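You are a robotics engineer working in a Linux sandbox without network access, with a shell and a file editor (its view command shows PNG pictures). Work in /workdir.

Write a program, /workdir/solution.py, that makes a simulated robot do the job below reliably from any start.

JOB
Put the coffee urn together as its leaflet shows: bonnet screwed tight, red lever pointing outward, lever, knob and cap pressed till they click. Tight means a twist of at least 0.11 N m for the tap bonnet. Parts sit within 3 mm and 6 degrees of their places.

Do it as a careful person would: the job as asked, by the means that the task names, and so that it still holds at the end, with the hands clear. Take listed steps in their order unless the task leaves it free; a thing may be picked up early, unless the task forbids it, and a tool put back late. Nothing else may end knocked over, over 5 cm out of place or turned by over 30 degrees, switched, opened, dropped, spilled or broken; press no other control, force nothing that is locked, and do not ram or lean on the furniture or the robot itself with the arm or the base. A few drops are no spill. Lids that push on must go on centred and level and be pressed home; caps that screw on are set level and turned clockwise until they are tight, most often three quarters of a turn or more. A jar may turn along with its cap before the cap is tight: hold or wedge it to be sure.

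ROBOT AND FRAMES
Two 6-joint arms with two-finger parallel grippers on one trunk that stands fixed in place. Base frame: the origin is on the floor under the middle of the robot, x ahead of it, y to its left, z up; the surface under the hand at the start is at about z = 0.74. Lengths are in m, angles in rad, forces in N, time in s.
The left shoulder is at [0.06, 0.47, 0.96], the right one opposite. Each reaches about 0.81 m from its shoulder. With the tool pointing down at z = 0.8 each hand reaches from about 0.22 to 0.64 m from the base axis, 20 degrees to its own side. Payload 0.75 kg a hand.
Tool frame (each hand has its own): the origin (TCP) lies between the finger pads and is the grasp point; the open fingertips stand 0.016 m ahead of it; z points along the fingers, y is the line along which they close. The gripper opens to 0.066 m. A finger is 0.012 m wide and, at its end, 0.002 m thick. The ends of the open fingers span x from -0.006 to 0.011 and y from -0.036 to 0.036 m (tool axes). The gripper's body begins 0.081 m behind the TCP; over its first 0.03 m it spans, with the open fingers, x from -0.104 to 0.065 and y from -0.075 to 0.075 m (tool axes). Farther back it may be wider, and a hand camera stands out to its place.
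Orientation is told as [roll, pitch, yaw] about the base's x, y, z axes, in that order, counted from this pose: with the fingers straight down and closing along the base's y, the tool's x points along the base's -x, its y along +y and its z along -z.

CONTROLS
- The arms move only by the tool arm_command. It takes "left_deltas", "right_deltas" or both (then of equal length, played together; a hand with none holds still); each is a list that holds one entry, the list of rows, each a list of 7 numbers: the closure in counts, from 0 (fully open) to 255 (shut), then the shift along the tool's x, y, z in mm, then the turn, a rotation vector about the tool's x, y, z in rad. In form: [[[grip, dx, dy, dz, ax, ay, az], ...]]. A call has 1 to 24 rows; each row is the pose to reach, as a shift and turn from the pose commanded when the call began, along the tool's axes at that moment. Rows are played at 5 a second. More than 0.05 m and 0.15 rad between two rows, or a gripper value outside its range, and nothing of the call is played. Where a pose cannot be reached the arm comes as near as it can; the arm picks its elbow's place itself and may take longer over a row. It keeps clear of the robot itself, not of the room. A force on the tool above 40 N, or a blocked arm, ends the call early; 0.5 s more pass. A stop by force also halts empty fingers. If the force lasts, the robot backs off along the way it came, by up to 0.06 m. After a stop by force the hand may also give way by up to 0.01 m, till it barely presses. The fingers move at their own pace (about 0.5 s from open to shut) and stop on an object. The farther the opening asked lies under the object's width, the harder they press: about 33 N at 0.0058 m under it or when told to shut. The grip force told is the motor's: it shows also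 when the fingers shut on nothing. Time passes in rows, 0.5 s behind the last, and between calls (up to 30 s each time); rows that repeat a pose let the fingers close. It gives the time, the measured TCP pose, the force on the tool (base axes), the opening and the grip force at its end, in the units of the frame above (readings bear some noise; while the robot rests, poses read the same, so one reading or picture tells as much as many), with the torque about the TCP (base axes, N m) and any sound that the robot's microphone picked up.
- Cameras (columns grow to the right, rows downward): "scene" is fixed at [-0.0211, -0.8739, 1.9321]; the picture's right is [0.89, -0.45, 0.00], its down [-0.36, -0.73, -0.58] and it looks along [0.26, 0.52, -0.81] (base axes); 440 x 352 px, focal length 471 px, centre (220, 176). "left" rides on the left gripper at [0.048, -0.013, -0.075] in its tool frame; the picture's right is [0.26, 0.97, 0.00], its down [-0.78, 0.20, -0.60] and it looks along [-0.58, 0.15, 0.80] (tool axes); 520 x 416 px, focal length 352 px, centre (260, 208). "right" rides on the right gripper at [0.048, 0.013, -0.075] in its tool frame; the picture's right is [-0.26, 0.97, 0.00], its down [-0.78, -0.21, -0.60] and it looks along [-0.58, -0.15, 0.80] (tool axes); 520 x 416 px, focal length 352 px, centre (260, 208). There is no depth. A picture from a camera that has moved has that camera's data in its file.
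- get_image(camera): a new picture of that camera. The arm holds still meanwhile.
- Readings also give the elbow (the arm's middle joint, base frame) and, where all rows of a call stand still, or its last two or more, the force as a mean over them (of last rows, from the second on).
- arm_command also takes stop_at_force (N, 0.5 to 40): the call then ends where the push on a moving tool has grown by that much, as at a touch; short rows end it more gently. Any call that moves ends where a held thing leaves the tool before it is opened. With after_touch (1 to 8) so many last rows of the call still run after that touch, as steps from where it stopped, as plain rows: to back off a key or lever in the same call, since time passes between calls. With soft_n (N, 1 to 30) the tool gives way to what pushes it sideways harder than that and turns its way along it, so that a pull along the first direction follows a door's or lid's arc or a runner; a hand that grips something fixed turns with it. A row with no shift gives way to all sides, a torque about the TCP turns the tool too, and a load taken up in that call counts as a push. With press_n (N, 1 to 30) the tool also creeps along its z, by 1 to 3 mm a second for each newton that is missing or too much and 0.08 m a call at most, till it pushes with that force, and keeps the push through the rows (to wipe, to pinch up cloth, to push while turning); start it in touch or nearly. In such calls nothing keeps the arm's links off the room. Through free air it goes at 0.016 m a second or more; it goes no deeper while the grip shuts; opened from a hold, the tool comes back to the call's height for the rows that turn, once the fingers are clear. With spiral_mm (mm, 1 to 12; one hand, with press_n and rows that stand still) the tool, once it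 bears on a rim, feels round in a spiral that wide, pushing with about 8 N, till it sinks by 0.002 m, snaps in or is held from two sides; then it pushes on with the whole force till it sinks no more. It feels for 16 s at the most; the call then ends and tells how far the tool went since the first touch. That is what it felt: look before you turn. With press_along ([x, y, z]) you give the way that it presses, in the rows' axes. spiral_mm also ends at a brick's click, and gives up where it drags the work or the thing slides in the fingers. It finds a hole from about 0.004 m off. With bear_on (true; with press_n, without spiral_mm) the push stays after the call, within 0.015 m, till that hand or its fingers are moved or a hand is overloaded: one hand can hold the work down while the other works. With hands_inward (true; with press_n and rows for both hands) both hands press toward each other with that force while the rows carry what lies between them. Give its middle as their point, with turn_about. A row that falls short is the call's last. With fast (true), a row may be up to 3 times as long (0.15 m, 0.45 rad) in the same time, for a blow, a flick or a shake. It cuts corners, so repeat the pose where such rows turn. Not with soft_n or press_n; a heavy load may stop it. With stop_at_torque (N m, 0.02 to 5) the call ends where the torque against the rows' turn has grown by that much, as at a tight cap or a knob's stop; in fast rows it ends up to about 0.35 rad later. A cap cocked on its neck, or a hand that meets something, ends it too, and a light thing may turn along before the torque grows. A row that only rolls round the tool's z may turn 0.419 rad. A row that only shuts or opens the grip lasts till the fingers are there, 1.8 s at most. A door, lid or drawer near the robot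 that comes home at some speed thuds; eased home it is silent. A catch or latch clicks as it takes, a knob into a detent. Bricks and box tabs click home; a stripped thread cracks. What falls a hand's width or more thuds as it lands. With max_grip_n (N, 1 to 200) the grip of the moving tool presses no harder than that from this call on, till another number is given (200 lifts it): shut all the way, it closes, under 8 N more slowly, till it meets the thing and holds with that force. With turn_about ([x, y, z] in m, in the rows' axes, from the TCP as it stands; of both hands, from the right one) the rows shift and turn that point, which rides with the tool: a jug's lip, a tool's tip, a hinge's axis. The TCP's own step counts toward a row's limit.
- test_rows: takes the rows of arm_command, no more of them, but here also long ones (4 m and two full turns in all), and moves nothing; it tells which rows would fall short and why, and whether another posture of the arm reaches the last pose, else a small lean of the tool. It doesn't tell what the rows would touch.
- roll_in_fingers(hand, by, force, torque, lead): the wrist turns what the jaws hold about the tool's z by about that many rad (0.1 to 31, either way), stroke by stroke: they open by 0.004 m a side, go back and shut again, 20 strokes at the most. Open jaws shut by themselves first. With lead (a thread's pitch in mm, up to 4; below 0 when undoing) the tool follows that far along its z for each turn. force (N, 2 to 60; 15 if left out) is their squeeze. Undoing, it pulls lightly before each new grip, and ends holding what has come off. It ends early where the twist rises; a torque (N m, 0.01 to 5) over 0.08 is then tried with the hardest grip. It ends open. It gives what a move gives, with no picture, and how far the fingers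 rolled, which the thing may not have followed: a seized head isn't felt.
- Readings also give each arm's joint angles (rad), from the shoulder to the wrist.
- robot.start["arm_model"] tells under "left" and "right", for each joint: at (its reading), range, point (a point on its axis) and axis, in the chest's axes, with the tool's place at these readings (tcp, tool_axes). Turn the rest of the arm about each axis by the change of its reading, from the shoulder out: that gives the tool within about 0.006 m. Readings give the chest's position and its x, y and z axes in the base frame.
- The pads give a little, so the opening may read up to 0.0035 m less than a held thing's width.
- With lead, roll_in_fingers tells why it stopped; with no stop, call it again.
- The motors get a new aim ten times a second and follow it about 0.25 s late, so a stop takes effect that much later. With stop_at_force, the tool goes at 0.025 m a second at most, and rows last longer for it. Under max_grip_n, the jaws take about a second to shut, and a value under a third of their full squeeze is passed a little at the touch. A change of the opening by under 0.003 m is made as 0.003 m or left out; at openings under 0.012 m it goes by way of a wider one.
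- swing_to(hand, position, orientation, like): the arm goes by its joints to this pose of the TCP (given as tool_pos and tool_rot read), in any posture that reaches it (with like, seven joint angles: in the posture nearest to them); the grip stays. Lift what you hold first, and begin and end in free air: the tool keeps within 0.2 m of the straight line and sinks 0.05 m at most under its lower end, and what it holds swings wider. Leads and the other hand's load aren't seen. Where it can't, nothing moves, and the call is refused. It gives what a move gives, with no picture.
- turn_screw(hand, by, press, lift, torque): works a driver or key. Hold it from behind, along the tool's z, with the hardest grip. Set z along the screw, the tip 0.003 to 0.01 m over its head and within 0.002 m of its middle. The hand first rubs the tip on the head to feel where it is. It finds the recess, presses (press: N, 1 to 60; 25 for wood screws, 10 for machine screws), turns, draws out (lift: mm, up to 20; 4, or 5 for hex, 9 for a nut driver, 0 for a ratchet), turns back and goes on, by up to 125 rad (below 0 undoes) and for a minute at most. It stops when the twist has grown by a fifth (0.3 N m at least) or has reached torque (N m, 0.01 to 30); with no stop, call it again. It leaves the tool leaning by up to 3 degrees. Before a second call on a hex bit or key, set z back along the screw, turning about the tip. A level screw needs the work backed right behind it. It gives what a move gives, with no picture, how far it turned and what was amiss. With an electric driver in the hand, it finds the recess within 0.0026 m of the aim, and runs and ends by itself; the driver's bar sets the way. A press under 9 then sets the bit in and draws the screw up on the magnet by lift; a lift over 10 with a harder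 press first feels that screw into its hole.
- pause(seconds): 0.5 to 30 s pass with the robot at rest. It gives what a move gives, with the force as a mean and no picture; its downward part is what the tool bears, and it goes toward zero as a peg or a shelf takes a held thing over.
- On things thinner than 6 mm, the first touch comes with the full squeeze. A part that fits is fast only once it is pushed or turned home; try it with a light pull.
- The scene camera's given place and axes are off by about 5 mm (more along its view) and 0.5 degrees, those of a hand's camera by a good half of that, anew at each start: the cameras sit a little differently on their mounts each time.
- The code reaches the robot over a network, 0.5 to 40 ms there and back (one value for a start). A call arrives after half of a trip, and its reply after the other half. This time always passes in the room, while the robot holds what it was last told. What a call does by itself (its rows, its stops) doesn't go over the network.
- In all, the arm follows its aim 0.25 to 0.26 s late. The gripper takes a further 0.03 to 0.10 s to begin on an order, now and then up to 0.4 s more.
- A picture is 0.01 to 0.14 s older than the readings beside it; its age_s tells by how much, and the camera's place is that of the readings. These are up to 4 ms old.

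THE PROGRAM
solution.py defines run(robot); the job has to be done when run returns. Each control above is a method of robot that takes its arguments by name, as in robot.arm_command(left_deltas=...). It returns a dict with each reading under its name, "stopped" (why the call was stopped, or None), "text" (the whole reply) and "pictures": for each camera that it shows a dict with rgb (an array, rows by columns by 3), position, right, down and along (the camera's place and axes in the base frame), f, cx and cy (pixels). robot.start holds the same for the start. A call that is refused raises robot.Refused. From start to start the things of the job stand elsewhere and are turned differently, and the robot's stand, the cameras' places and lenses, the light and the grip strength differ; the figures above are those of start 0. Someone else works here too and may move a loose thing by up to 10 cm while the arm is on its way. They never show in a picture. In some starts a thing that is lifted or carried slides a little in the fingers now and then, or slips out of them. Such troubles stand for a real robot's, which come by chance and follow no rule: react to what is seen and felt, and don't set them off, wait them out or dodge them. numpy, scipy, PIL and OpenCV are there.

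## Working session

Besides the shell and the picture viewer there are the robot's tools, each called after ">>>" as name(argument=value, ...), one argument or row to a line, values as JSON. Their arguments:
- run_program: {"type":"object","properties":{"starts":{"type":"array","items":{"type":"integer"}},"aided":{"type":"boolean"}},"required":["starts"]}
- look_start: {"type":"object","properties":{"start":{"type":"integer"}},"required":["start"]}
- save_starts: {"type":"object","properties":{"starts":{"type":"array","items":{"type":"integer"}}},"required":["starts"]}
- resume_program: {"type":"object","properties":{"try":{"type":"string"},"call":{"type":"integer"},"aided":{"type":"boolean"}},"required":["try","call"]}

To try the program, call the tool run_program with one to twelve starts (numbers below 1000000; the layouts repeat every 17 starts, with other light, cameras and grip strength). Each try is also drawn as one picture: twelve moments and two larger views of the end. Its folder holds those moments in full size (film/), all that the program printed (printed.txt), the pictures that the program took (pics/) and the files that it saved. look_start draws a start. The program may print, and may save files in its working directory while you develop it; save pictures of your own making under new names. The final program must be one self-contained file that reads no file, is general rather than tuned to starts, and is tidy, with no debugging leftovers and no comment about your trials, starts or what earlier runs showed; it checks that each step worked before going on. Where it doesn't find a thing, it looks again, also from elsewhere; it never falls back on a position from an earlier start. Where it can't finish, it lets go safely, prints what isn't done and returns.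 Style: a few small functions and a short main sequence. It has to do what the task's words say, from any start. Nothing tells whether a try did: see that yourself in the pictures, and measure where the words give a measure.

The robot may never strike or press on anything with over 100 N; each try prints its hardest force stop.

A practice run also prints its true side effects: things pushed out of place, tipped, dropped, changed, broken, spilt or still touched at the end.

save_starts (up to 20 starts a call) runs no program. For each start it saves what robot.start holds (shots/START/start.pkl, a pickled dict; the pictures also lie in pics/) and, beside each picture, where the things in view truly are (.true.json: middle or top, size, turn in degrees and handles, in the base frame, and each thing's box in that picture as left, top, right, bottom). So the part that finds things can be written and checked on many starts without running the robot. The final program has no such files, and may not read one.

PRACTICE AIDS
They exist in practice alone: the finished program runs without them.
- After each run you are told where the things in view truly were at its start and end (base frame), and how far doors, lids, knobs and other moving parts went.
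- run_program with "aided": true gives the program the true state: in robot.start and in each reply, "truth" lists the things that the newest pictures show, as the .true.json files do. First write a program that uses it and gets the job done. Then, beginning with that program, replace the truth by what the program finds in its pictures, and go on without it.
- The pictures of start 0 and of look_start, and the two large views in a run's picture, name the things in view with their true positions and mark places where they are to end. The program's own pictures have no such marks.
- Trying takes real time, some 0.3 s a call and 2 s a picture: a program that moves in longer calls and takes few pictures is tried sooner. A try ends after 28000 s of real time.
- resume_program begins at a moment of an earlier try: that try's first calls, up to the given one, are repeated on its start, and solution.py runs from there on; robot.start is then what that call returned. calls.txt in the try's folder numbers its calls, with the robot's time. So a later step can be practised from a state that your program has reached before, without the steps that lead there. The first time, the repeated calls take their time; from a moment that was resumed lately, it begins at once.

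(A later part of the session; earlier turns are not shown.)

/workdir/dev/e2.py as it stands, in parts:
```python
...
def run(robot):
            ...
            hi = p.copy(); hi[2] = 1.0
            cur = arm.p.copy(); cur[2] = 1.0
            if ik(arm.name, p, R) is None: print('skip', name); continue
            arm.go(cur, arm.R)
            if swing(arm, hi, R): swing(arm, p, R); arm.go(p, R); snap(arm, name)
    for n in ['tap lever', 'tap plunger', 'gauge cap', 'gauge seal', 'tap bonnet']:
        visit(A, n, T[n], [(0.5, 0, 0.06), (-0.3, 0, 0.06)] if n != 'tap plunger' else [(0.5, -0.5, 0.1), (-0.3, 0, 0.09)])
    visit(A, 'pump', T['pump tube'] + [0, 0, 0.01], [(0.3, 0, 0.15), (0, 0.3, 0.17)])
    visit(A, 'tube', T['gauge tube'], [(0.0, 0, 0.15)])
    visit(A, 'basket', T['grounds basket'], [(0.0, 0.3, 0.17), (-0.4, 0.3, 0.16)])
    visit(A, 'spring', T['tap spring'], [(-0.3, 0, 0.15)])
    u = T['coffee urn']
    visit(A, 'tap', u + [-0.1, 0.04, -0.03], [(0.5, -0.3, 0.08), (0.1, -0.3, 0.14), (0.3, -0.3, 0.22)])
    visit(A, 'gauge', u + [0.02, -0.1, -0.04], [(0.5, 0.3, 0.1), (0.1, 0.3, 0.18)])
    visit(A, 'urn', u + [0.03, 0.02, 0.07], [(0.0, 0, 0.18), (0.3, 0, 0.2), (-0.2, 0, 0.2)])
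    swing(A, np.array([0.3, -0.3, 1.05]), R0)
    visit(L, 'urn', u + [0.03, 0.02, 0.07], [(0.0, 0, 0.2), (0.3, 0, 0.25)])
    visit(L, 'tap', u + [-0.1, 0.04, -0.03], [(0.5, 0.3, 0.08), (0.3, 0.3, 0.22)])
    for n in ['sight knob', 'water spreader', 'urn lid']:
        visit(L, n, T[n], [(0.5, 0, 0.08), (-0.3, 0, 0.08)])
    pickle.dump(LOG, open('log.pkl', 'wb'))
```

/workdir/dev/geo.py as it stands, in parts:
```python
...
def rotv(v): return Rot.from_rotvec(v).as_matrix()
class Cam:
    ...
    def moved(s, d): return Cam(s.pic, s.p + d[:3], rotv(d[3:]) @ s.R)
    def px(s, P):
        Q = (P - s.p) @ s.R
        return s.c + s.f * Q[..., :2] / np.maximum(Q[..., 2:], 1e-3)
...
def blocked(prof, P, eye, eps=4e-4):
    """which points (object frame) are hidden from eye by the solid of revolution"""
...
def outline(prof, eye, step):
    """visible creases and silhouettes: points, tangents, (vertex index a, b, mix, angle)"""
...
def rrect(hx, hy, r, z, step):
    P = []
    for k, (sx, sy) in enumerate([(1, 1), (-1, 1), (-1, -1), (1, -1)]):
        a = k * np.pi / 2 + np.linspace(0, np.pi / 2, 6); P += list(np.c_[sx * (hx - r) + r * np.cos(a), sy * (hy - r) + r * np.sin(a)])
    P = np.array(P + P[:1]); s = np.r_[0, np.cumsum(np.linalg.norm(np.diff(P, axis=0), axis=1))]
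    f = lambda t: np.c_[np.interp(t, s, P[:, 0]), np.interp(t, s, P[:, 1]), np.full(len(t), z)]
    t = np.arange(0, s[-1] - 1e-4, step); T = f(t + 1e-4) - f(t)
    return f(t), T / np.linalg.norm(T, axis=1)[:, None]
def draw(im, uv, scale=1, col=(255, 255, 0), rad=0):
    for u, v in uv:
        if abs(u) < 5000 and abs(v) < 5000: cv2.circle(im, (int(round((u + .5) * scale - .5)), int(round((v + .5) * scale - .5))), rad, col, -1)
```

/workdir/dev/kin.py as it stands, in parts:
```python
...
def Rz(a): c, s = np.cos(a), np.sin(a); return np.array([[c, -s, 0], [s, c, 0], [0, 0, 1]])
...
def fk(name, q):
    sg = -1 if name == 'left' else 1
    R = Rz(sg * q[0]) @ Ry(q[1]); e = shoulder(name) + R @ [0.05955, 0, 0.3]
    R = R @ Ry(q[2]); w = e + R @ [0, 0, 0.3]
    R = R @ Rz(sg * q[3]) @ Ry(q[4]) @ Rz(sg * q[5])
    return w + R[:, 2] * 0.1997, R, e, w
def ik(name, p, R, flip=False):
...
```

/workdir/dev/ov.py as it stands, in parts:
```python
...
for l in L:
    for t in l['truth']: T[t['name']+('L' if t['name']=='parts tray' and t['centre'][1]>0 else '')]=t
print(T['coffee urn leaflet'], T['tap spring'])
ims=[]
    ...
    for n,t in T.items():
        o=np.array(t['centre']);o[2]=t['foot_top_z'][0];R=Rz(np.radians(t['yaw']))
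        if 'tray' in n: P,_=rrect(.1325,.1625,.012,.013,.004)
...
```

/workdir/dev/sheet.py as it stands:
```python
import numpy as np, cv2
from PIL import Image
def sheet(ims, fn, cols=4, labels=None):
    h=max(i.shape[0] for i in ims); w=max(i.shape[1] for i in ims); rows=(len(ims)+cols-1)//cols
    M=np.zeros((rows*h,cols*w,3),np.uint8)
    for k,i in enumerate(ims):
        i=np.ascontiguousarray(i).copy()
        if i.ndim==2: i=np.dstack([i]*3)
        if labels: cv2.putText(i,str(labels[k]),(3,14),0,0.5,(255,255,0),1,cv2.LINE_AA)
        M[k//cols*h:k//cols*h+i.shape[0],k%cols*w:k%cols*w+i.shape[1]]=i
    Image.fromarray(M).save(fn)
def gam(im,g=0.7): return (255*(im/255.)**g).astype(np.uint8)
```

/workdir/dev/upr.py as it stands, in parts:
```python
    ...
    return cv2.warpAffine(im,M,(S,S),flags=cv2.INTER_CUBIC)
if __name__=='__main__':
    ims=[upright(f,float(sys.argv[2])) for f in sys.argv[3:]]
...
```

```bash
cd /workdir; python3 -c "
import sys,pickle,glob; sys.path.insert(0,'dev')
from kin import *
np.set_printoptions(precision=1,suppress=True,linewidth=200,floatmode='fixed')
L=pickle.load(open(sorted(glob.glob('runs/*/log.pkl'))[-1],'rb'))
print(L[0]['q0'].round(3).tolist())
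for l in L[:19]+L[55:73]+L[91:112]:
    q=ik('right',l['p'],l['R']); t=l['tag']; pc,Rc=fk('right',l['qc'])[:2]
    print(t,((l['qc']-l['q0'])*1e3).sum().round(),(np.delete(l['q'],2)-l['qc'])*1e3,(q-l['qc'])*1e3,(l['p']-pc)*1e3)
"
```

```text
[0.986, 0.195, 2.142, -0.628, 0.274, 0.848]
start 0.0 [-1.7  4.2 -2.0  0.8  6.7 -4.6] [-0.6  3.3 -1.3  0.3  7.6 -1.3] [ 0.4 -1.4 -1.6]
j0 2.0 [-1.7  4.2  0.0 -7.2  6.7  7.4] [ -2.1   4.9   1.1 -18.1   3.1  18.3] [ 1.2 -1.9 -2.3]
j0 4.0 [  0.3   4.2   0.0 -11.2   6.7  12.4] [ -0.3   4.5  -0.3 -11.1   8.1  14.4] [ 0.6 -1.9 -2.2]
j0 6.0 [ -1.7   6.2   3.0 -11.2   1.7  12.4] [-3.2  5.1  2.0 -9.1  1.6 10.5] [ 0.9 -2.2 -2.8]
j0 8.0 [ -3.7   6.2   3.0 -11.2   1.7  12.4] [ -3.8   5.3   2.6 -14.9   2.3  17.4] [ 1.3 -2.7 -3.0]
j0 12.0 [ -0.7   6.2   3.0 -13.2   1.7  14.4] [ -1.9   6.3   2.9 -14.7   1.9  17.4] [ 0.5 -2.3 -3.5]
j0 16.0 [ -3.7   6.2   3.0 -13.2   1.7  14.4] [ -3.4   5.4   3.9 -15.5   2.1  18.6] [ 0.9 -3.0 -3.4]
j0 24.0 [-5.7  6.2  5.0 -7.2 -0.3  5.4] [ -5.2   5.7   4.7 -11.6  -1.0  11.0] [ 1.2 -3.2 -3.7]
j0 22.0 [-3.7  6.2  5.0  4.8 -0.3 -7.6] [-3.7  5.4  4.6  5.1 -1.0 -9.7] [-0.1 -2.7 -3.9]
j0 20.0 [ -1.7   6.2   5.0   7.8  -0.3 -11.6] [ -1.8   5.6   4.2  12.0   0.3 -14.1] [-1.0 -2.2 -4.1]
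j0 18.0 [  0.3   6.2   5.0   9.8  -0.3 -14.6] [  0.6   5.8   4.4   9.8   0.4 -14.0] [-1.9 -1.7 -4.2]
j0 16.0 [ 2.3  6.2  5.0  7.8  1.7 -9.6] [  1.1   5.9   4.6   9.2   0.1 -10.4] [-2.1 -1.6 -4.3]
j0 12.0 [ 2.3  6.2  5.0  6.8  3.7 -6.6] [3.5 5.7 5.8 0.0 1.4 1.4] [-2.7 -1.6 -4.5]
j0 8.0 [  4.3   6.2   5.0  16.8   3.7 -16.6] [  3.5   6.6   5.8  11.8   1.1 -11.5] [-3.3 -1.5 -5.1]
j0 4.0 [  1.3   6.2   5.0  14.8   3.7 -14.6] [  1.3   5.1   6.2  12.5   0.9 -11.6] [-2.6 -2.1 -4.6]
j0 0.0 [ -2.7   6.2   5.0  21.8  -0.3 -25.6] [ -2.6   6.3   5.4  17.1  -2.5 -21.0] [-1.4 -2.3 -4.7]
j0 -8.0 [ 1.3  6.2  5.0  2.8 -2.3 -9.6] [  0.6   5.8   5.3   5.0  -2.6 -10.8] [-1.9 -1.4 -4.2]
j0 -16.0 [  0.3   6.2   5.0  21.8   1.7 -21.6] [  1.7   6.3   5.8  13.2   1.1 -12.0] [-2.8 -1.9 -5.0]
j0 0.0 [-1.7  7.2  5.0 -6.2  1.7  9.4] [-1.9  6.8  5.2 -7.5  0.0 10.9] [-0.4 -2.7 -4.5]
j3 3.0 [ 0.3  7.2  1.0 -5.2  1.7  2.4] [ 0.3  8.1  0.9 -7.2  0.3  4.1] [-0.4 -0.9 -3.7]
j3 6.0 [ 0.3  7.2  1.0 -8.2  1.7  2.4] [  0.4   8.3   1.6 -12.1  -0.4   6.1] [-0.3 -1.0 -3.9]
j3 9.0 [ 0.3  7.2  1.0  4.8 -0.3 -1.6] [0.5 7.8 2.2 0.7 0.6 4.3] [-1.1 -1.3 -4.2]
j3 12.0 [ 0.3  9.2  1.0  1.8  1.7 -1.6] [ 0.4  7.8  2.6 -3.0  0.2  4.9] [-0.9 -1.4 -4.2]
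j3 18.0 [ 0.3  9.2  1.0  0.8  1.7 -2.6] [ 0.1  7.8  2.5 -0.9  0.8 -1.4] [-0.9 -1.5 -4.3]
j3 24.0 [ 0.3  9.2  1.0  4.8  3.7 -9.6] [-0.8  8.7  2.9  3.4  0.4 -9.3] [-0.9 -1.9 -4.9]
j3 36.0 [  0.3   9.2   1.0   6.8   3.7 -11.6] [-0.1  9.5  2.1  3.4  2.3 -5.2] [-1.0 -1.8 -5.1]
j3 33.0 [  0.3   9.2   3.0  11.8   3.7 -11.6] [ -1.2   9.4   1.3  17.6   3.3 -16.9] [-1.2 -1.9 -5.2]
j3 30.0 [  0.3   9.2   3.0  14.8   1.7 -11.6] [ -1.1   9.4   2.3  15.5   0.4 -11.9] [-1.3 -1.7 -5.2]
j3 27.0 [  0.3   9.2   5.0  10.8  -2.3 -14.6] [ -0.6   9.9   3.4  11.2  -2.4 -14.2] [-1.6 -1.5 -5.5]
j3 24.0 [  0.3   9.2   5.0  20.8  -0.3 -18.6] [ -1.4   9.6   4.2  23.4  -2.9 -22.9] [-2.0 -1.8 -5.9]
j3 18.0 [ 0.3  9.2  5.0 -1.2 -0.3  2.4] [ 0.2  9.2  4.5 -7.4 -0.7 11.3] [-1.1 -2.0 -5.3]
j3 12.0 [ 0.3  9.2  5.0  2.8 -2.3 -1.6] [-1.2  9.2  3.6 10.3 -1.2 -8.8] [-1.3 -1.9 -5.3]
j3 6.0 [ 0.3  9.2  5.0  8.8 -2.3 -1.6] [-1.4  9.2  4.0 15.7 -1.6 -8.2] [-1.6 -1.9 -5.6]
j3 0.0 [ 0.3  9.2  5.0 14.8 -2.3 -7.6] [-0.6  9.1  5.1 13.3 -2.0 -6.8] [-2.0 -2.0 -5.8]
j3 -12.0 [0.3 9.2 5.0 2.8 4.7 2.4] [-0.2  9.8  4.6 -1.1  4.3  7.3] [-1.3 -3.0 -6.1]
j3 -24.0 [ 0.3  9.2  5.0  2.8 -2.3 -6.6] [-0.1  9.3  4.9 -0.7 -1.7 -3.0] [-1.5 -2.0 -5.6]
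j3 0.0 [  0.3   9.2   5.0  13.8  -2.3 -16.6] [  0.0   8.9   5.9  10.4  -2.0 -13.5] [-2.2 -2.1 -5.9]
j5 3.0 [ -1.7  11.2   5.0  20.8  -3.3 -24.6] [ -0.1   9.5   6.9  11.8  -4.6 -14.4] [-2.5 -2.0 -6.3]
j5 6.0 [ -1.7  11.2   5.0  20.8  -3.3 -27.6] [ -0.1   9.7   7.0  11.1  -4.9 -16.6] [-2.5 -2.0 -6.4]
j5 9.0 [ -1.7  11.2   5.0  20.8  -2.3 -27.6] [ -0.9   9.5   6.2  20.2  -3.3 -25.0] [-2.5 -2.2 -6.4]
j5 12.0 [ -1.7  11.2   5.0  11.8  -2.3 -16.6] [ -0.4   9.6   6.2   7.1  -2.4 -10.8] [-2.0 -2.3 -6.2]
j5 18.0 [-1.7 11.2  5.0  0.8 -2.3 -3.6] [-0.3 10.7  5.5 -4.9 -2.5  4.1] [-1.4 -2.2 -6.2]
j5 24.0 [-1.7 11.2  5.0 -7.2 -2.3  8.4] [-0.9 10.5  5.5 -7.8 -2.8  8.6] [-1.0 -2.3 -6.0]
j5 36.0 [-1.7 11.2  5.0  4.8 -2.3 -3.6] [-1.4 10.4  6.2  4.5 -4.8 -3.9] [-1.6 -2.2 -6.3]
j5 33.0 [-1.7 11.2  7.0  7.8 -2.3 -4.6] [-1.2 10.3  6.3  7.1 -4.1 -3.2] [-1.8 -2.3 -6.4]
j5 30.0 [ -1.7  11.2   7.0  13.8   1.7 -17.6] [ -0.8  11.4   5.2  10.5   1.3 -14.8] [-1.9 -2.9 -7.0]
j5 27.0 [ -1.7  11.2   5.0  13.8   1.7 -14.6] [ -0.8  11.1   5.1  11.2   1.6 -12.5] [-1.9 -2.9 -6.9]
j5 24.0 [ -1.7  11.2   5.0  13.8   1.7 -11.6] [ -1.0  11.3   4.9  11.7   1.5 -10.2] [-1.8 -2.9 -6.9]
j5 18.0 [-1.7 11.2  5.0  6.8  1.7 -5.6] [-1.5 11.0  5.8  4.9 -0.3 -2.1] [-1.5 -3.0 -6.8]
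j5 12.0 [-1.7 11.2  5.0  6.8  1.7  0.4] [-1.6 11.0  5.8  5.2 -0.4  1.9] [-1.5 -3.0 -6.8]
j5 6.0 [-1.7 11.2  5.0  0.8  1.7  6.4] [-1.6 11.0  5.8 -0.5 -0.1  9.1] [-1.2 -3.1 -6.7]
j5 0.0 [ -1.7  11.2   5.0 -16.2   1.7  19.4] [ -0.9  11.5   5.3 -18.2  -0.6  22.8] [-0.5 -2.8 -6.3]
j5 -12.0 [-1.7 11.2  5.0  2.8  3.7 -2.6] [-1.4 10.5  6.2  1.0  1.0 -0.8] [-1.4 -3.3 -6.7]
j5 -24.0 [-1.7 11.2  5.0 -6.2  3.7  9.4] [ -0.3  10.9   5.8 -14.8   2.5  18.9] [-0.9 -3.3 -6.5]
j5 0.0 [ -1.7  11.2   5.0  11.8   3.7 -13.6] [ -1.1  11.1   5.1   9.8   2.2 -12.0] [-1.7 -3.1 -6.9]
hold 0.0 [-1.7 11.2  5.0  7.8  1.7 -7.6] [-0.6 11.0  5.4  2.9  1.0 -1.5] [-1.6 -2.9 -6.7]
hold 0.0 [-1.7 11.2  7.0  7.8  1.7 -7.6] [-1.4 10.9  6.1  5.2 -0.4 -4.3] [-1.6 -3.0 -6.8]
hold 0.0 [-1.7 11.2  7.0  7.8 -0.3 -7.6] [-1.4 10.9  6.1  5.2 -0.4 -4.3] [-1.6 -3.0 -6.8]
```

```bash
cd /workdir
cat > dev/crop.py <<'E'
import sys,pickle; sys.path.insert(0,'dev')
from sheet import *
L=pickle.load(open('runs/006_start0/log.pkl','rb'))
ims=[]
for i,(x,y),s in [(1,(262,252),70),(4,(257,255),45),(4,(152,232),45),(5,(257,235),65),(0,(248,238),65),(6,(255,205),60),(6,(255,300),60),(11,(250,240),25),(8,(253,235),65),(12,(258,250),65),(15,(255,232),50),(21,(260,248),50),(22,(233,300),45),(24,(250,228),55),(9,(255,235),45)]:
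    im=gam(L[i]['pic']['rgb'][::-1,::-1],0.6)[y-s:y+s,x-s:x+s]; ims.append(cv2.resize(im,(360,360),interpolation=cv2.INTER_CUBIC))
sheet(ims,'view/a.png',5)
E
python3 dev/crop.py
```

```text
(no output)
```

View /workdir/view/a.png

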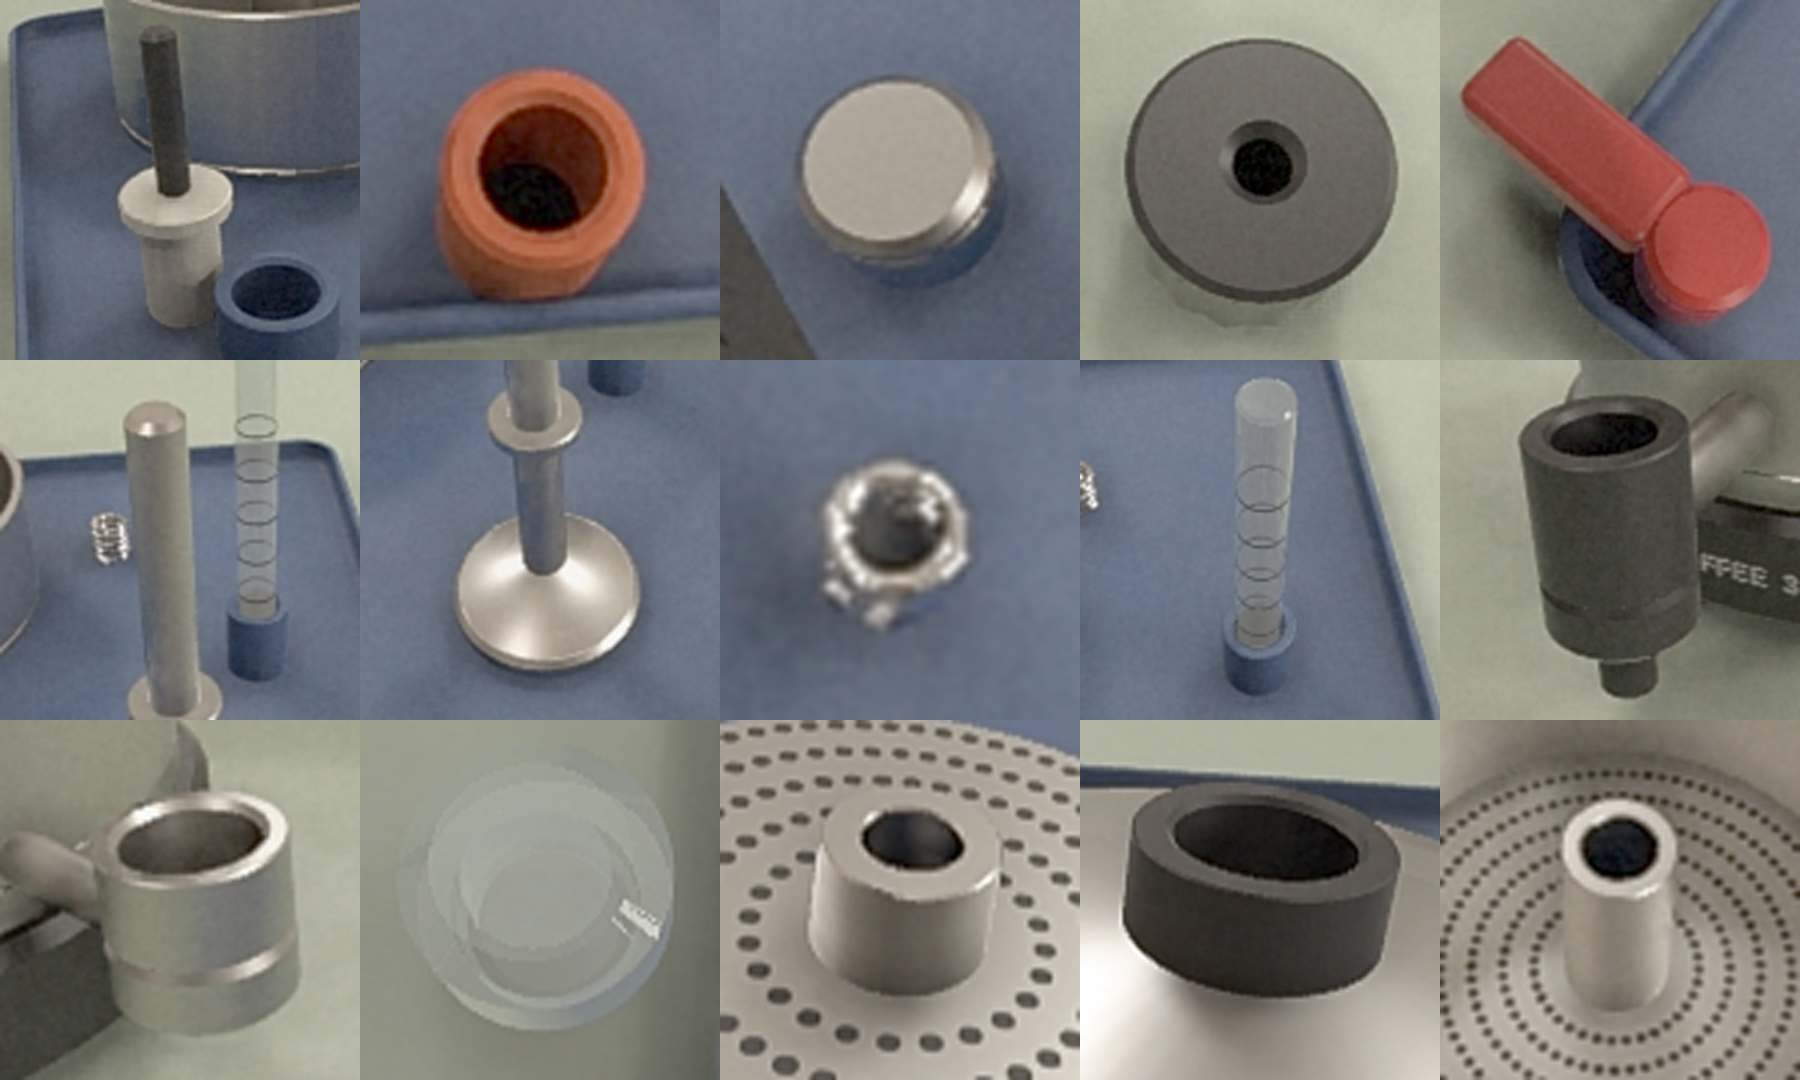

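```bash
cd /workdir; cat >> dev/geo.py <<'E'
def gradients(rgb, sigma=0.8):
    im = cv2.GaussianBlur(np.sqrt(rgb.astype(np.float32) + 4), (0, 0), sigma) * 16
    return cv2.Sobel(im, -1, 1, 0, ksize=1) / 2, cv2.Sobel(im, -1, 0, 1, ksize=1) / 2
def sample(im, uv):
    s = uv.shape[:-1]; uv = uv.reshape(-1, 2).astype(np.float32); n = len(uv); pad = -n % 1024
    uv = np.r_[uv, np.zeros((pad, 2), np.float32)].reshape(-1, 1024, 2)
    out = cv2.remap(im, uv, None, cv2.INTER_LINEAR)
    return out.reshape(n + pad, -1)[:n].reshape(s + (-1,))
def strength(G, uv, n):
    gx, gy = sample(G[0], uv), sample(G[1], uv)
    a = np.sqrt(((gx * n[..., :1] + gy * n[..., 1:]) ** 2).mean(-1)); b = np.sqrt(((gx * n[..., 1:] - gy * n[..., :1]) ** 2).mean(-1))
    return np.maximum(a - b, 0)
def normals(cam, P, T):
    uv = cam.px(P); t = cam.px(P + T * 1e-4) - uv; t /= np.linalg.norm(t, axis=1)[:, None] + 1e-12
    return uv, np.c_[-t[:, 1], t[:, 0]]
def match(G, uv, n, reach):
    d = np.arange(-reach - .5, reach + .51, 0.5)
    E = strength(G, uv[:, None] + n[:, None] * d[:, None], n[:, None])
    peak = (E[:, 1:-1] >= E[:, :-2]) & (E[:, 1:-1] > E[:, 2:])
    sc = np.where(peak, E[:, 1:-1] / (E[:, 1:-1] + 4) * np.exp(-0.5 * (d[1:-1] / (0.6 * reach)) ** 2), 0)
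    k = sc.argmax(1) + 1; i = np.arange(len(k)); a, b, c = E[i, k - 1], E[i, k], E[i, k + 1]
    return d[k] + 0.25 * (a - c) / np.minimum(a - 2 * b + c, -1e-6), np.where(sc.max(1) > 0, b, 0)
def pull(cam, P, n):
    Q = (P - cam.p) @ cam.R
    return (np.c_[n, -(n * Q[:, :2]).sum(1) / Q[:, 2]] * (cam.f / Q[:, 2:])) @ cam.R.T
E
cat > dev/shapes0.py <<'E'
import numpy as np
S = {
'tap plunger': [(0,0),(6.5,0),(8,1.5),(8,26),(11.5,26),(11.5,30),(3.2,30),(3.2,65),(2.2,66),(0,66)],
'gauge seal': [(6.3,0),(8.5,0),(10,2),(10,26),(9,27),(7.5,27),(6.3,26),(6.3,0)],
'gauge cap': [(0,0),(10,0),(10,15),(8.5,17),(0,17)],
'tap bonnet': [(0,0),(18,0),(19,33),(18,34),(6,34),(4,32),(4,20),(0,20)],
'pump tube': [(0,0),(23,0),(25,2),(25,4),(5.5,14),(5.5,64),(11,64),(11,67),(5.5,67),(5.5,144),(3.5,146),(0,146)],
'grounds basket': [(0,0),(54,0),(55,2),(55,48),(52.5,48),(52.5,3),(9,3),(9,44),(6.3,44),(6.3,1),(0,1)],
'water spreader': [(0,0),(57,0),(57,3),(11,3),(11,19),(6.3,19),(6.3,1),(0,1)],
'urn lid': [(0,0),(74,0),(74,8),(83,8),(83,10),(18,26),(18,39),(14.5,39),(13,37.5),(13,20),(0,20)],
'sight knob': [(0,0),(13,0),(13,10),(18,14),(18,24),(13,29),(0,29)],
'tap spring': [(4.5,0),(6.5,0),(6.5,16),(4.5,16),(4.5,0)],
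'gauge tube': [(0,0),(6,0),(6,122),(0,122)],
'holder': [(0,0),(9.5,0),(9.5,26),(6.6,26),(6.6,1),(0,1)],
'coffee urn': [(0,8),(87,8),(87,28),(80,30),(80,175),(77,175),(77,35),(0,35)],
'tap': [(0,17),(5,17),(5,30),(13,30),(13,40),(15,42),(15,74),(10.5,74),(9,72.5),(9,45),(0,45)],
'gauge': [(0,28),(14,28),(14,36),(15,38),(15,55),(12,55),(10.5,53.5),(10.5,38),(0,38)],
}
S = {k: np.array(v, float) / 1000 for k, v in S.items()}
E
cat > dev/ba.py <<'E'
import sys,pickle; sys.path.insert(0,'dev')
from sheet import *; from geo import *
from shapes0 import S
np.set_printoptions(precision=1,suppress=True,linewidth=200,floatmode='fixed')
def world(L):
    T={}
    for l in L:
        for t in l['truth']: T[t['name']+('L' if t['name']=='parts tray' and t['centre'][1]>0 else '')]=t
    O={}
    for n,t in T.items():
        if 'leaflet' in n or 'lever' in n: continue
        o=np.array(t['centre']);o[2]=t['foot_top_z'][0];R=Rz(np.radians(t['yaw']))
        if n=='coffee urn':
            o=o+R@[-.025,.032,0]; O['tap']=dict(p=o+R@[0,-.135,0],R=R,s=[3e-3]*2+[1e-5]+[1e-4]*3); O['gauge']=dict(p=o+R@[.123,0,0],R=R,s=[3e-3]*2+[1e-5]+[1e-4]*3)
            O[n]=dict(p=o,R=R,s=[2e-3]*2+[1e-5]+[1e-4]*3); continue
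        O[n]=dict(p=o,R=R,s=[3e-4]*2+[1e-5]+[1e-4]*2+[5e-3 if 'tray' in n else 1e-4])
        if t['tilt']: O[n]['s'][2:5]=[1e-3,.02,.02]
    O['holder']=dict(O['gauge tube'])
    for o in O.values(): o['p0'],o['R0']=o['p'].copy(),o['R'].copy()
    return O
def fingers(L,arm):
    g=np.array([l['pic']['rgb'].max(2) for l in L if l['arm']==arm]); m=(np.percentile(g,75,axis=0)<85).astype(np.uint8)
    m=cv2.morphologyEx(cv2.morphologyEx(m,cv2.MORPH_OPEN,np.ones((5,5))),cv2.MORPH_CLOSE,np.ones((41,41)))
    return cv2.dilate(m,np.ones((11,11)))
def edges(cam,O,mask,px=2.5):
    out={}
    for n,o in O.items():
        eye=(cam.p-o['p'])@o['R']; step=np.linalg.norm(eye)/cam.f*px
        if 'tray' in n:
            P,T=rrect(.1325,.1625,.012,.012,.003); N=np.c_[T[:,1],-T[:,0],0*T[:,0]]; near=((eye-P)*N).sum(1)>0
            P[near,2]=0.001; I=None
        else: P,T,I=outline(S[n],eye,step)
        P=P@o['R'].T+o['p'];T=T@o['R'].T; uv=cam.px(P)
        ok=((P-cam.p)@cam.R[:,2]>0.02)&(uv>4).all(1)&(uv<[515,411]).all(1)
        ok[ok]=mask[uv[ok,1].astype(int),uv[ok,0].astype(int)]==0
        for m,b in O.items():
            if m!=n and m in S and ok.any() and m not in('gauge tube','sight knob'): ok[ok]=~blocked(S[m],(P[ok]-b['p'])@b['R'],(cam.p-b['p'])@b['R'])
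        if ok.sum()>5: out[n]=(P[ok],T[ok],None if I is None else I[ok])
    return out
def coarse(cam,G,E):
    P=np.vstack([e[0] for e in E.values()])[::2];T=np.vstack([e[1] for e in E.values()])[::2]; best=(-1,)
    g=np.arange(-28,29,2.);D=np.stack(np.meshgrid(g,g),-1).reshape(-1,2)
    for ro in np.arange(-.045,.046,.015):
      for dz in (-.008,-.004,0,.004,.008):
        c=cam.moved(np.r_[cam.R[:,2]*dz,cam.R[:,2]*ro]);uv,n=normals(c,P,T)
        k=np.random.default_rng(0).permutation(len(uv))[:300]
        e=strength(G,uv[k,None]+D,n[k,None]);sc=(e/(e+4)).mean(0)
        if sc.max()>best[0]: d=D[sc.argmax()]/cam.f; best=(sc.max(),c.moved(np.r_[0,0,0,cam.R@[d[1],-d[0],0]]))
    return best
def bundle(L,O,cams,Gs,masks,reaches,shape=0.0,S0=None):
    names=list(O); off={};k=6*len(L)+6*len(O)
    for n in S: off[n]=k;k+=S[n].size
    for reach in reaches:
        H=np.zeros((k,k));b=np.zeros(k);rms=[]
        for i,l in enumerate(L):
            cam=cams[i];c0=Cam(l['pic']);e=np.r_[cam.p-c0.p,Rot.from_matrix(cam.R@c0.R.T).as_rotvec()];w=1/np.array([.01]*3+[.05]*3)**2
            H[6*i:6*i+6,6*i:6*i+6]+=np.diag(w);b[6*i:6*i+6]-=w*e;rr=[]
            for n,(P,T,I) in edges(cam,O,masks[l['arm']]).items():
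                uv,nr=normals(cam,P,T);d,s=match(Gs[i],uv,nr,reach);g=pull(cam,P,nr);o=O[n];j=6*len(L)+6*names.index(n)
                w=(s/(s+4))**2/(1+(d/(0.3*reach))**2)*0.5;rr.append(np.c_[d,w])
                J=np.c_[-g,-np.cross(P-cam.p,g),g,np.cross(P-o['p'],g)];idx=np.r_[6*i:6*i+6,j:j+6]
                if I is not None:
                    gl=g@o['R'];gr=gl[:,0]*np.cos(I[:,3])+gl[:,1]*np.sin(I[:,3]);K=np.zeros((len(P),S[n].size));a=np.arange(len(P))
                    for col,m in((0,1-I[:,2]),(1,I[:,2])):
                        K[a,2*I[:,col].astype(int)]+=gr*m;K[a,2*I[:,col].astype(int)+1]+=gl[:,2]*m
                    J=np.c_[J,K];idx=np.r_[idx,off[n]:off[n]+S[n].size]
                H[np.ix_(idx,idx)]+=J.T@(J*w[:,None]);b[idx]+=J.T@(w*d)
            rr=np.vstack(rr);rms.append(np.sqrt((rr[:,0]**2*rr[:,1]).sum()/rr[:,1].sum()))
        for j,o in enumerate(O.values()):
            j=6*len(L)+6*j;w=1/np.array(o['s'])**2;H[j:j+6,j:j+6]+=np.diag(w);b[j:j+6]-=w*np.r_[o['p']-o['p0'],Rot.from_matrix(o['R']@o['R0'].T).as_rotvec()]
        for n in S:
            j=off[n];m=S[n].size;w=np.where((S0[n]==0).ravel(),1e14,1/max(shape,1e-7)**2);H[j:j+m,j:j+m]+=np.diag(w);b[j:j+m]-=w*(S[n]-S0[n]).ravel()
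            for v in range(len(S[n])-1):
                for c in (0,1):
                    if S0[n][v,c]==S0[n][v+1,c]:
                        ii=[j+2*v+c,j+2*v+2+c];H[np.ix_(ii,ii)]+=1e13*np.array([[1,-1],[-1,1]])
        x=np.linalg.solve(H,b)
        for i in range(len(L)): cams[i]=cams[i].moved(x[6*i:6*i+6])
        for j,o in enumerate(O.values()):
            j=6*len(L)+6*j;o['p']=o['p']+x[j:j+3];o['R']=rotv(x[j+3:j+6])@o['R']
        for n in S:
            v=S[n]+x[off[n]:off[n]+S[n].size].reshape(-1,2)
            for a in range(len(v)-1):
                for c in(0,1):
                    if S0[n][a,c]==S0[n][a+1,c]: v[a+1,c]=v[a,c]
            S[n]=np.where(S0[n]==0,0,v)
    return np.array(rms),np.linalg.inv(H)
def show(L,O,cams,masks,ids,fn,cols=3,sc=1):
    ims=[]
    for i in ids:
        im=cv2.resize(gam(L[i]['pic']['rgb']),None,fx=sc,fy=sc,interpolation=cv2.INTER_CUBIC)
        for P,_,_ in edges(cams[i],O,masks[L[i]['arm']],3).values(): draw(im,cams[i].px(P),sc)
        ims.append(im[::-1,::-1])
    sheet(ims,fn,cols,ids)
if __name__=='__main__':
    L=pickle.load(open('runs/006_start0/log.pkl','rb'));O=world(L);masks={a:fingers(L,a) for a in('left','right')}
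    Gs=[gradients(l['pic']['rgb']) for l in L];cams=[]
    for l,G in zip(L,Gs):
        c=Cam(l['pic']);cams.append(coarse(c,gradients(l['pic']['rgb'],1.5),edges(c,O,masks[l['arm']]))[1])
    S0={k:v.copy() for k,v in S.items()}
    print(bundle(L,O,cams,Gs,masks,[8,8,6,6,5,5],0,S0)[0])
    rms,C=bundle(L,O,cams,Gs,masks,[6,6,5,5,4,4,3,3],0.002,S0);print(rms)
    for n in S: print(n,(O[n]['p']-O[n]['p0'])*1e3,[tuple(v) for v in (S[n]*1e3).round(1).tolist()])
    pickle.dump((O,cams,masks,S),open('dev/ba0.pkl','wb'))
    show(L,O,cams,masks,[1,4,7,12,14,15,17,20,22,23,24,25],'view/a.png',4)
E
time python3 dev/ba.py
```

```text
[0.6 0.9 1.0 0.7 0.8 0.8 0.7 0.8 0.8 0.8 0.7 0.6 0.9 0.8 0.8 1.0 0.9 0.9 0.7 1.0 0.8 0.7 0.8 0.6 0.8 1.1]
[0.3 0.6 0.4 0.4 0.4 0.5 0.5 0.5 0.5 0.4 0.4 0.5 0.4 0.5 0.6 0.5 0.4 0.6 0.5 0.6 0.6 0.4 0.4 0.3 0.3 0.4]
tap plunger [ 0.4  0.4 -0.0] [(0.0, 0.0), (6.5, 0.0), (8.5, 1.3), (8.5, 27.0), (11.7, 27.0), (11.7, 29.3), (3.4, 29.3), (3.4, 64.5), (3.6, 64.7), (0.0, 64.7)]
gauge seal [-0.0  0.1  0.0] [(6.3, 0.0), (8.5, 0.0), (9.9, 0.5), (9.9, 25.7), (9.3, 27.9), (6.7, 27.9), (6.3, 25.5), (6.3, 0.0)]
gauge cap [-0.3  0.1 -0.0] [(0.0, 0.0), (9.7, 0.0), (9.7, 12.1), (8.5, 17.4), (0.0, 17.4)]
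tap bonnet [-0.5 -0.1 -0.0] [(0.0, 0.0), (18.1, 0.0), (19.0, 31.0), (18.0, 33.4), (5.9, 33.4), (4.2, 30.4), (4.2, 20.1), (0.0, 20.1)]
pump tube [-0.0 -0.3  0.0] [(0.0, 0.0), (21.9, 0.0), (24.8, 3.4), (24.8, 3.6), (5.9, 16.5), (5.9, 67.4), (10.9, 67.4), (10.9, 68.5), (6.0, 68.5), (6.0, 143.6), (4.5, 145.5), (0.0, 145.5)]
grounds basket [ 0.6 -0.1  0.0] [(0.0, 0.0), (51.9, 0.0), (55.0, 2.1), (55.0, 47.4), (52.3, 47.4), (52.3, 3.7), (9.8, 3.7), (9.8, 45.6), (6.5, 45.6), (6.5, 1.1), (0.0, 1.1)]
water spreader [-0.2 -0.3  0.2] [(0.0, 0.0), (56.8, 0.0), (56.8, 3.0), (11.7, 3.0), (11.7, 18.8), (6.6, 18.8), (6.6, 1.0), (0.0, 1.0)]
urn lid [0.3 0.2 0.0] [(0.0, 0.0), (70.1, 0.0), (70.1, 10.1), (83.3, 10.1), (83.3, 10.1), (19.9, 23.4), (19.9, 38.5), (14.3, 38.5), (14.1, 37.3), (14.1, 20.6), (0.0, 20.6)]
sight knob [-0.0  0.1  0.0] [(0.0, 0.0), (13.0, 0.0), (13.0, 10.0), (17.9, 12.3), (17.9, 25.1), (12.9, 29.8), (0.0, 29.8)]
tap spring [ 0.1 -0.2  0.0] [(4.5, 0.0), (6.3, 0.0), (6.3, 16.6), (4.4, 16.6), (4.4, 0.0)]
gauge tube [-0.0 -0.4 -0.0] [(0.0, 0.0), (6.0, 0.0), (6.0, 121.3), (0.0, 121.3)]
holder [-0.0 -0.2 -0.0] [(0.0, 0.0), (9.8, 0.0), (9.8, 25.3), (7.4, 25.3), (7.4, 1.0), (0.0, 1.0)]
coffee urn [-2.1  1.7 -0.0] [(0.0, 4.1), (85.5, 4.1), (85.5, 26.4), (79.7, 29.9), (79.7, 175.0), (77.3, 175.0), (77.3, 38.5), (0.0, 38.5)]
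tap [-5.4  0.5 -0.0] [(0.0, 17.6), (5.3, 17.6), (5.3, 32.5), (13.6, 32.5), (13.6, 41.0), (14.1, 41.5), (14.1, 71.4), (10.4, 71.4), (9.1, 70.0), (9.1, 45.0), (0.0, 45.0)]
gauge [-3.4  1.1  0.0] [(0.0, 34.4), (13.7, 34.4), (13.7, 34.6), (13.8, 42.3), (13.8, 58.5), (11.1, 58.5), (11.0, 57.1), (11.0, 38.8), (0.0, 38.8)]
real	0m35.672s
user	0m33.199s
sys	0m4.081s
```

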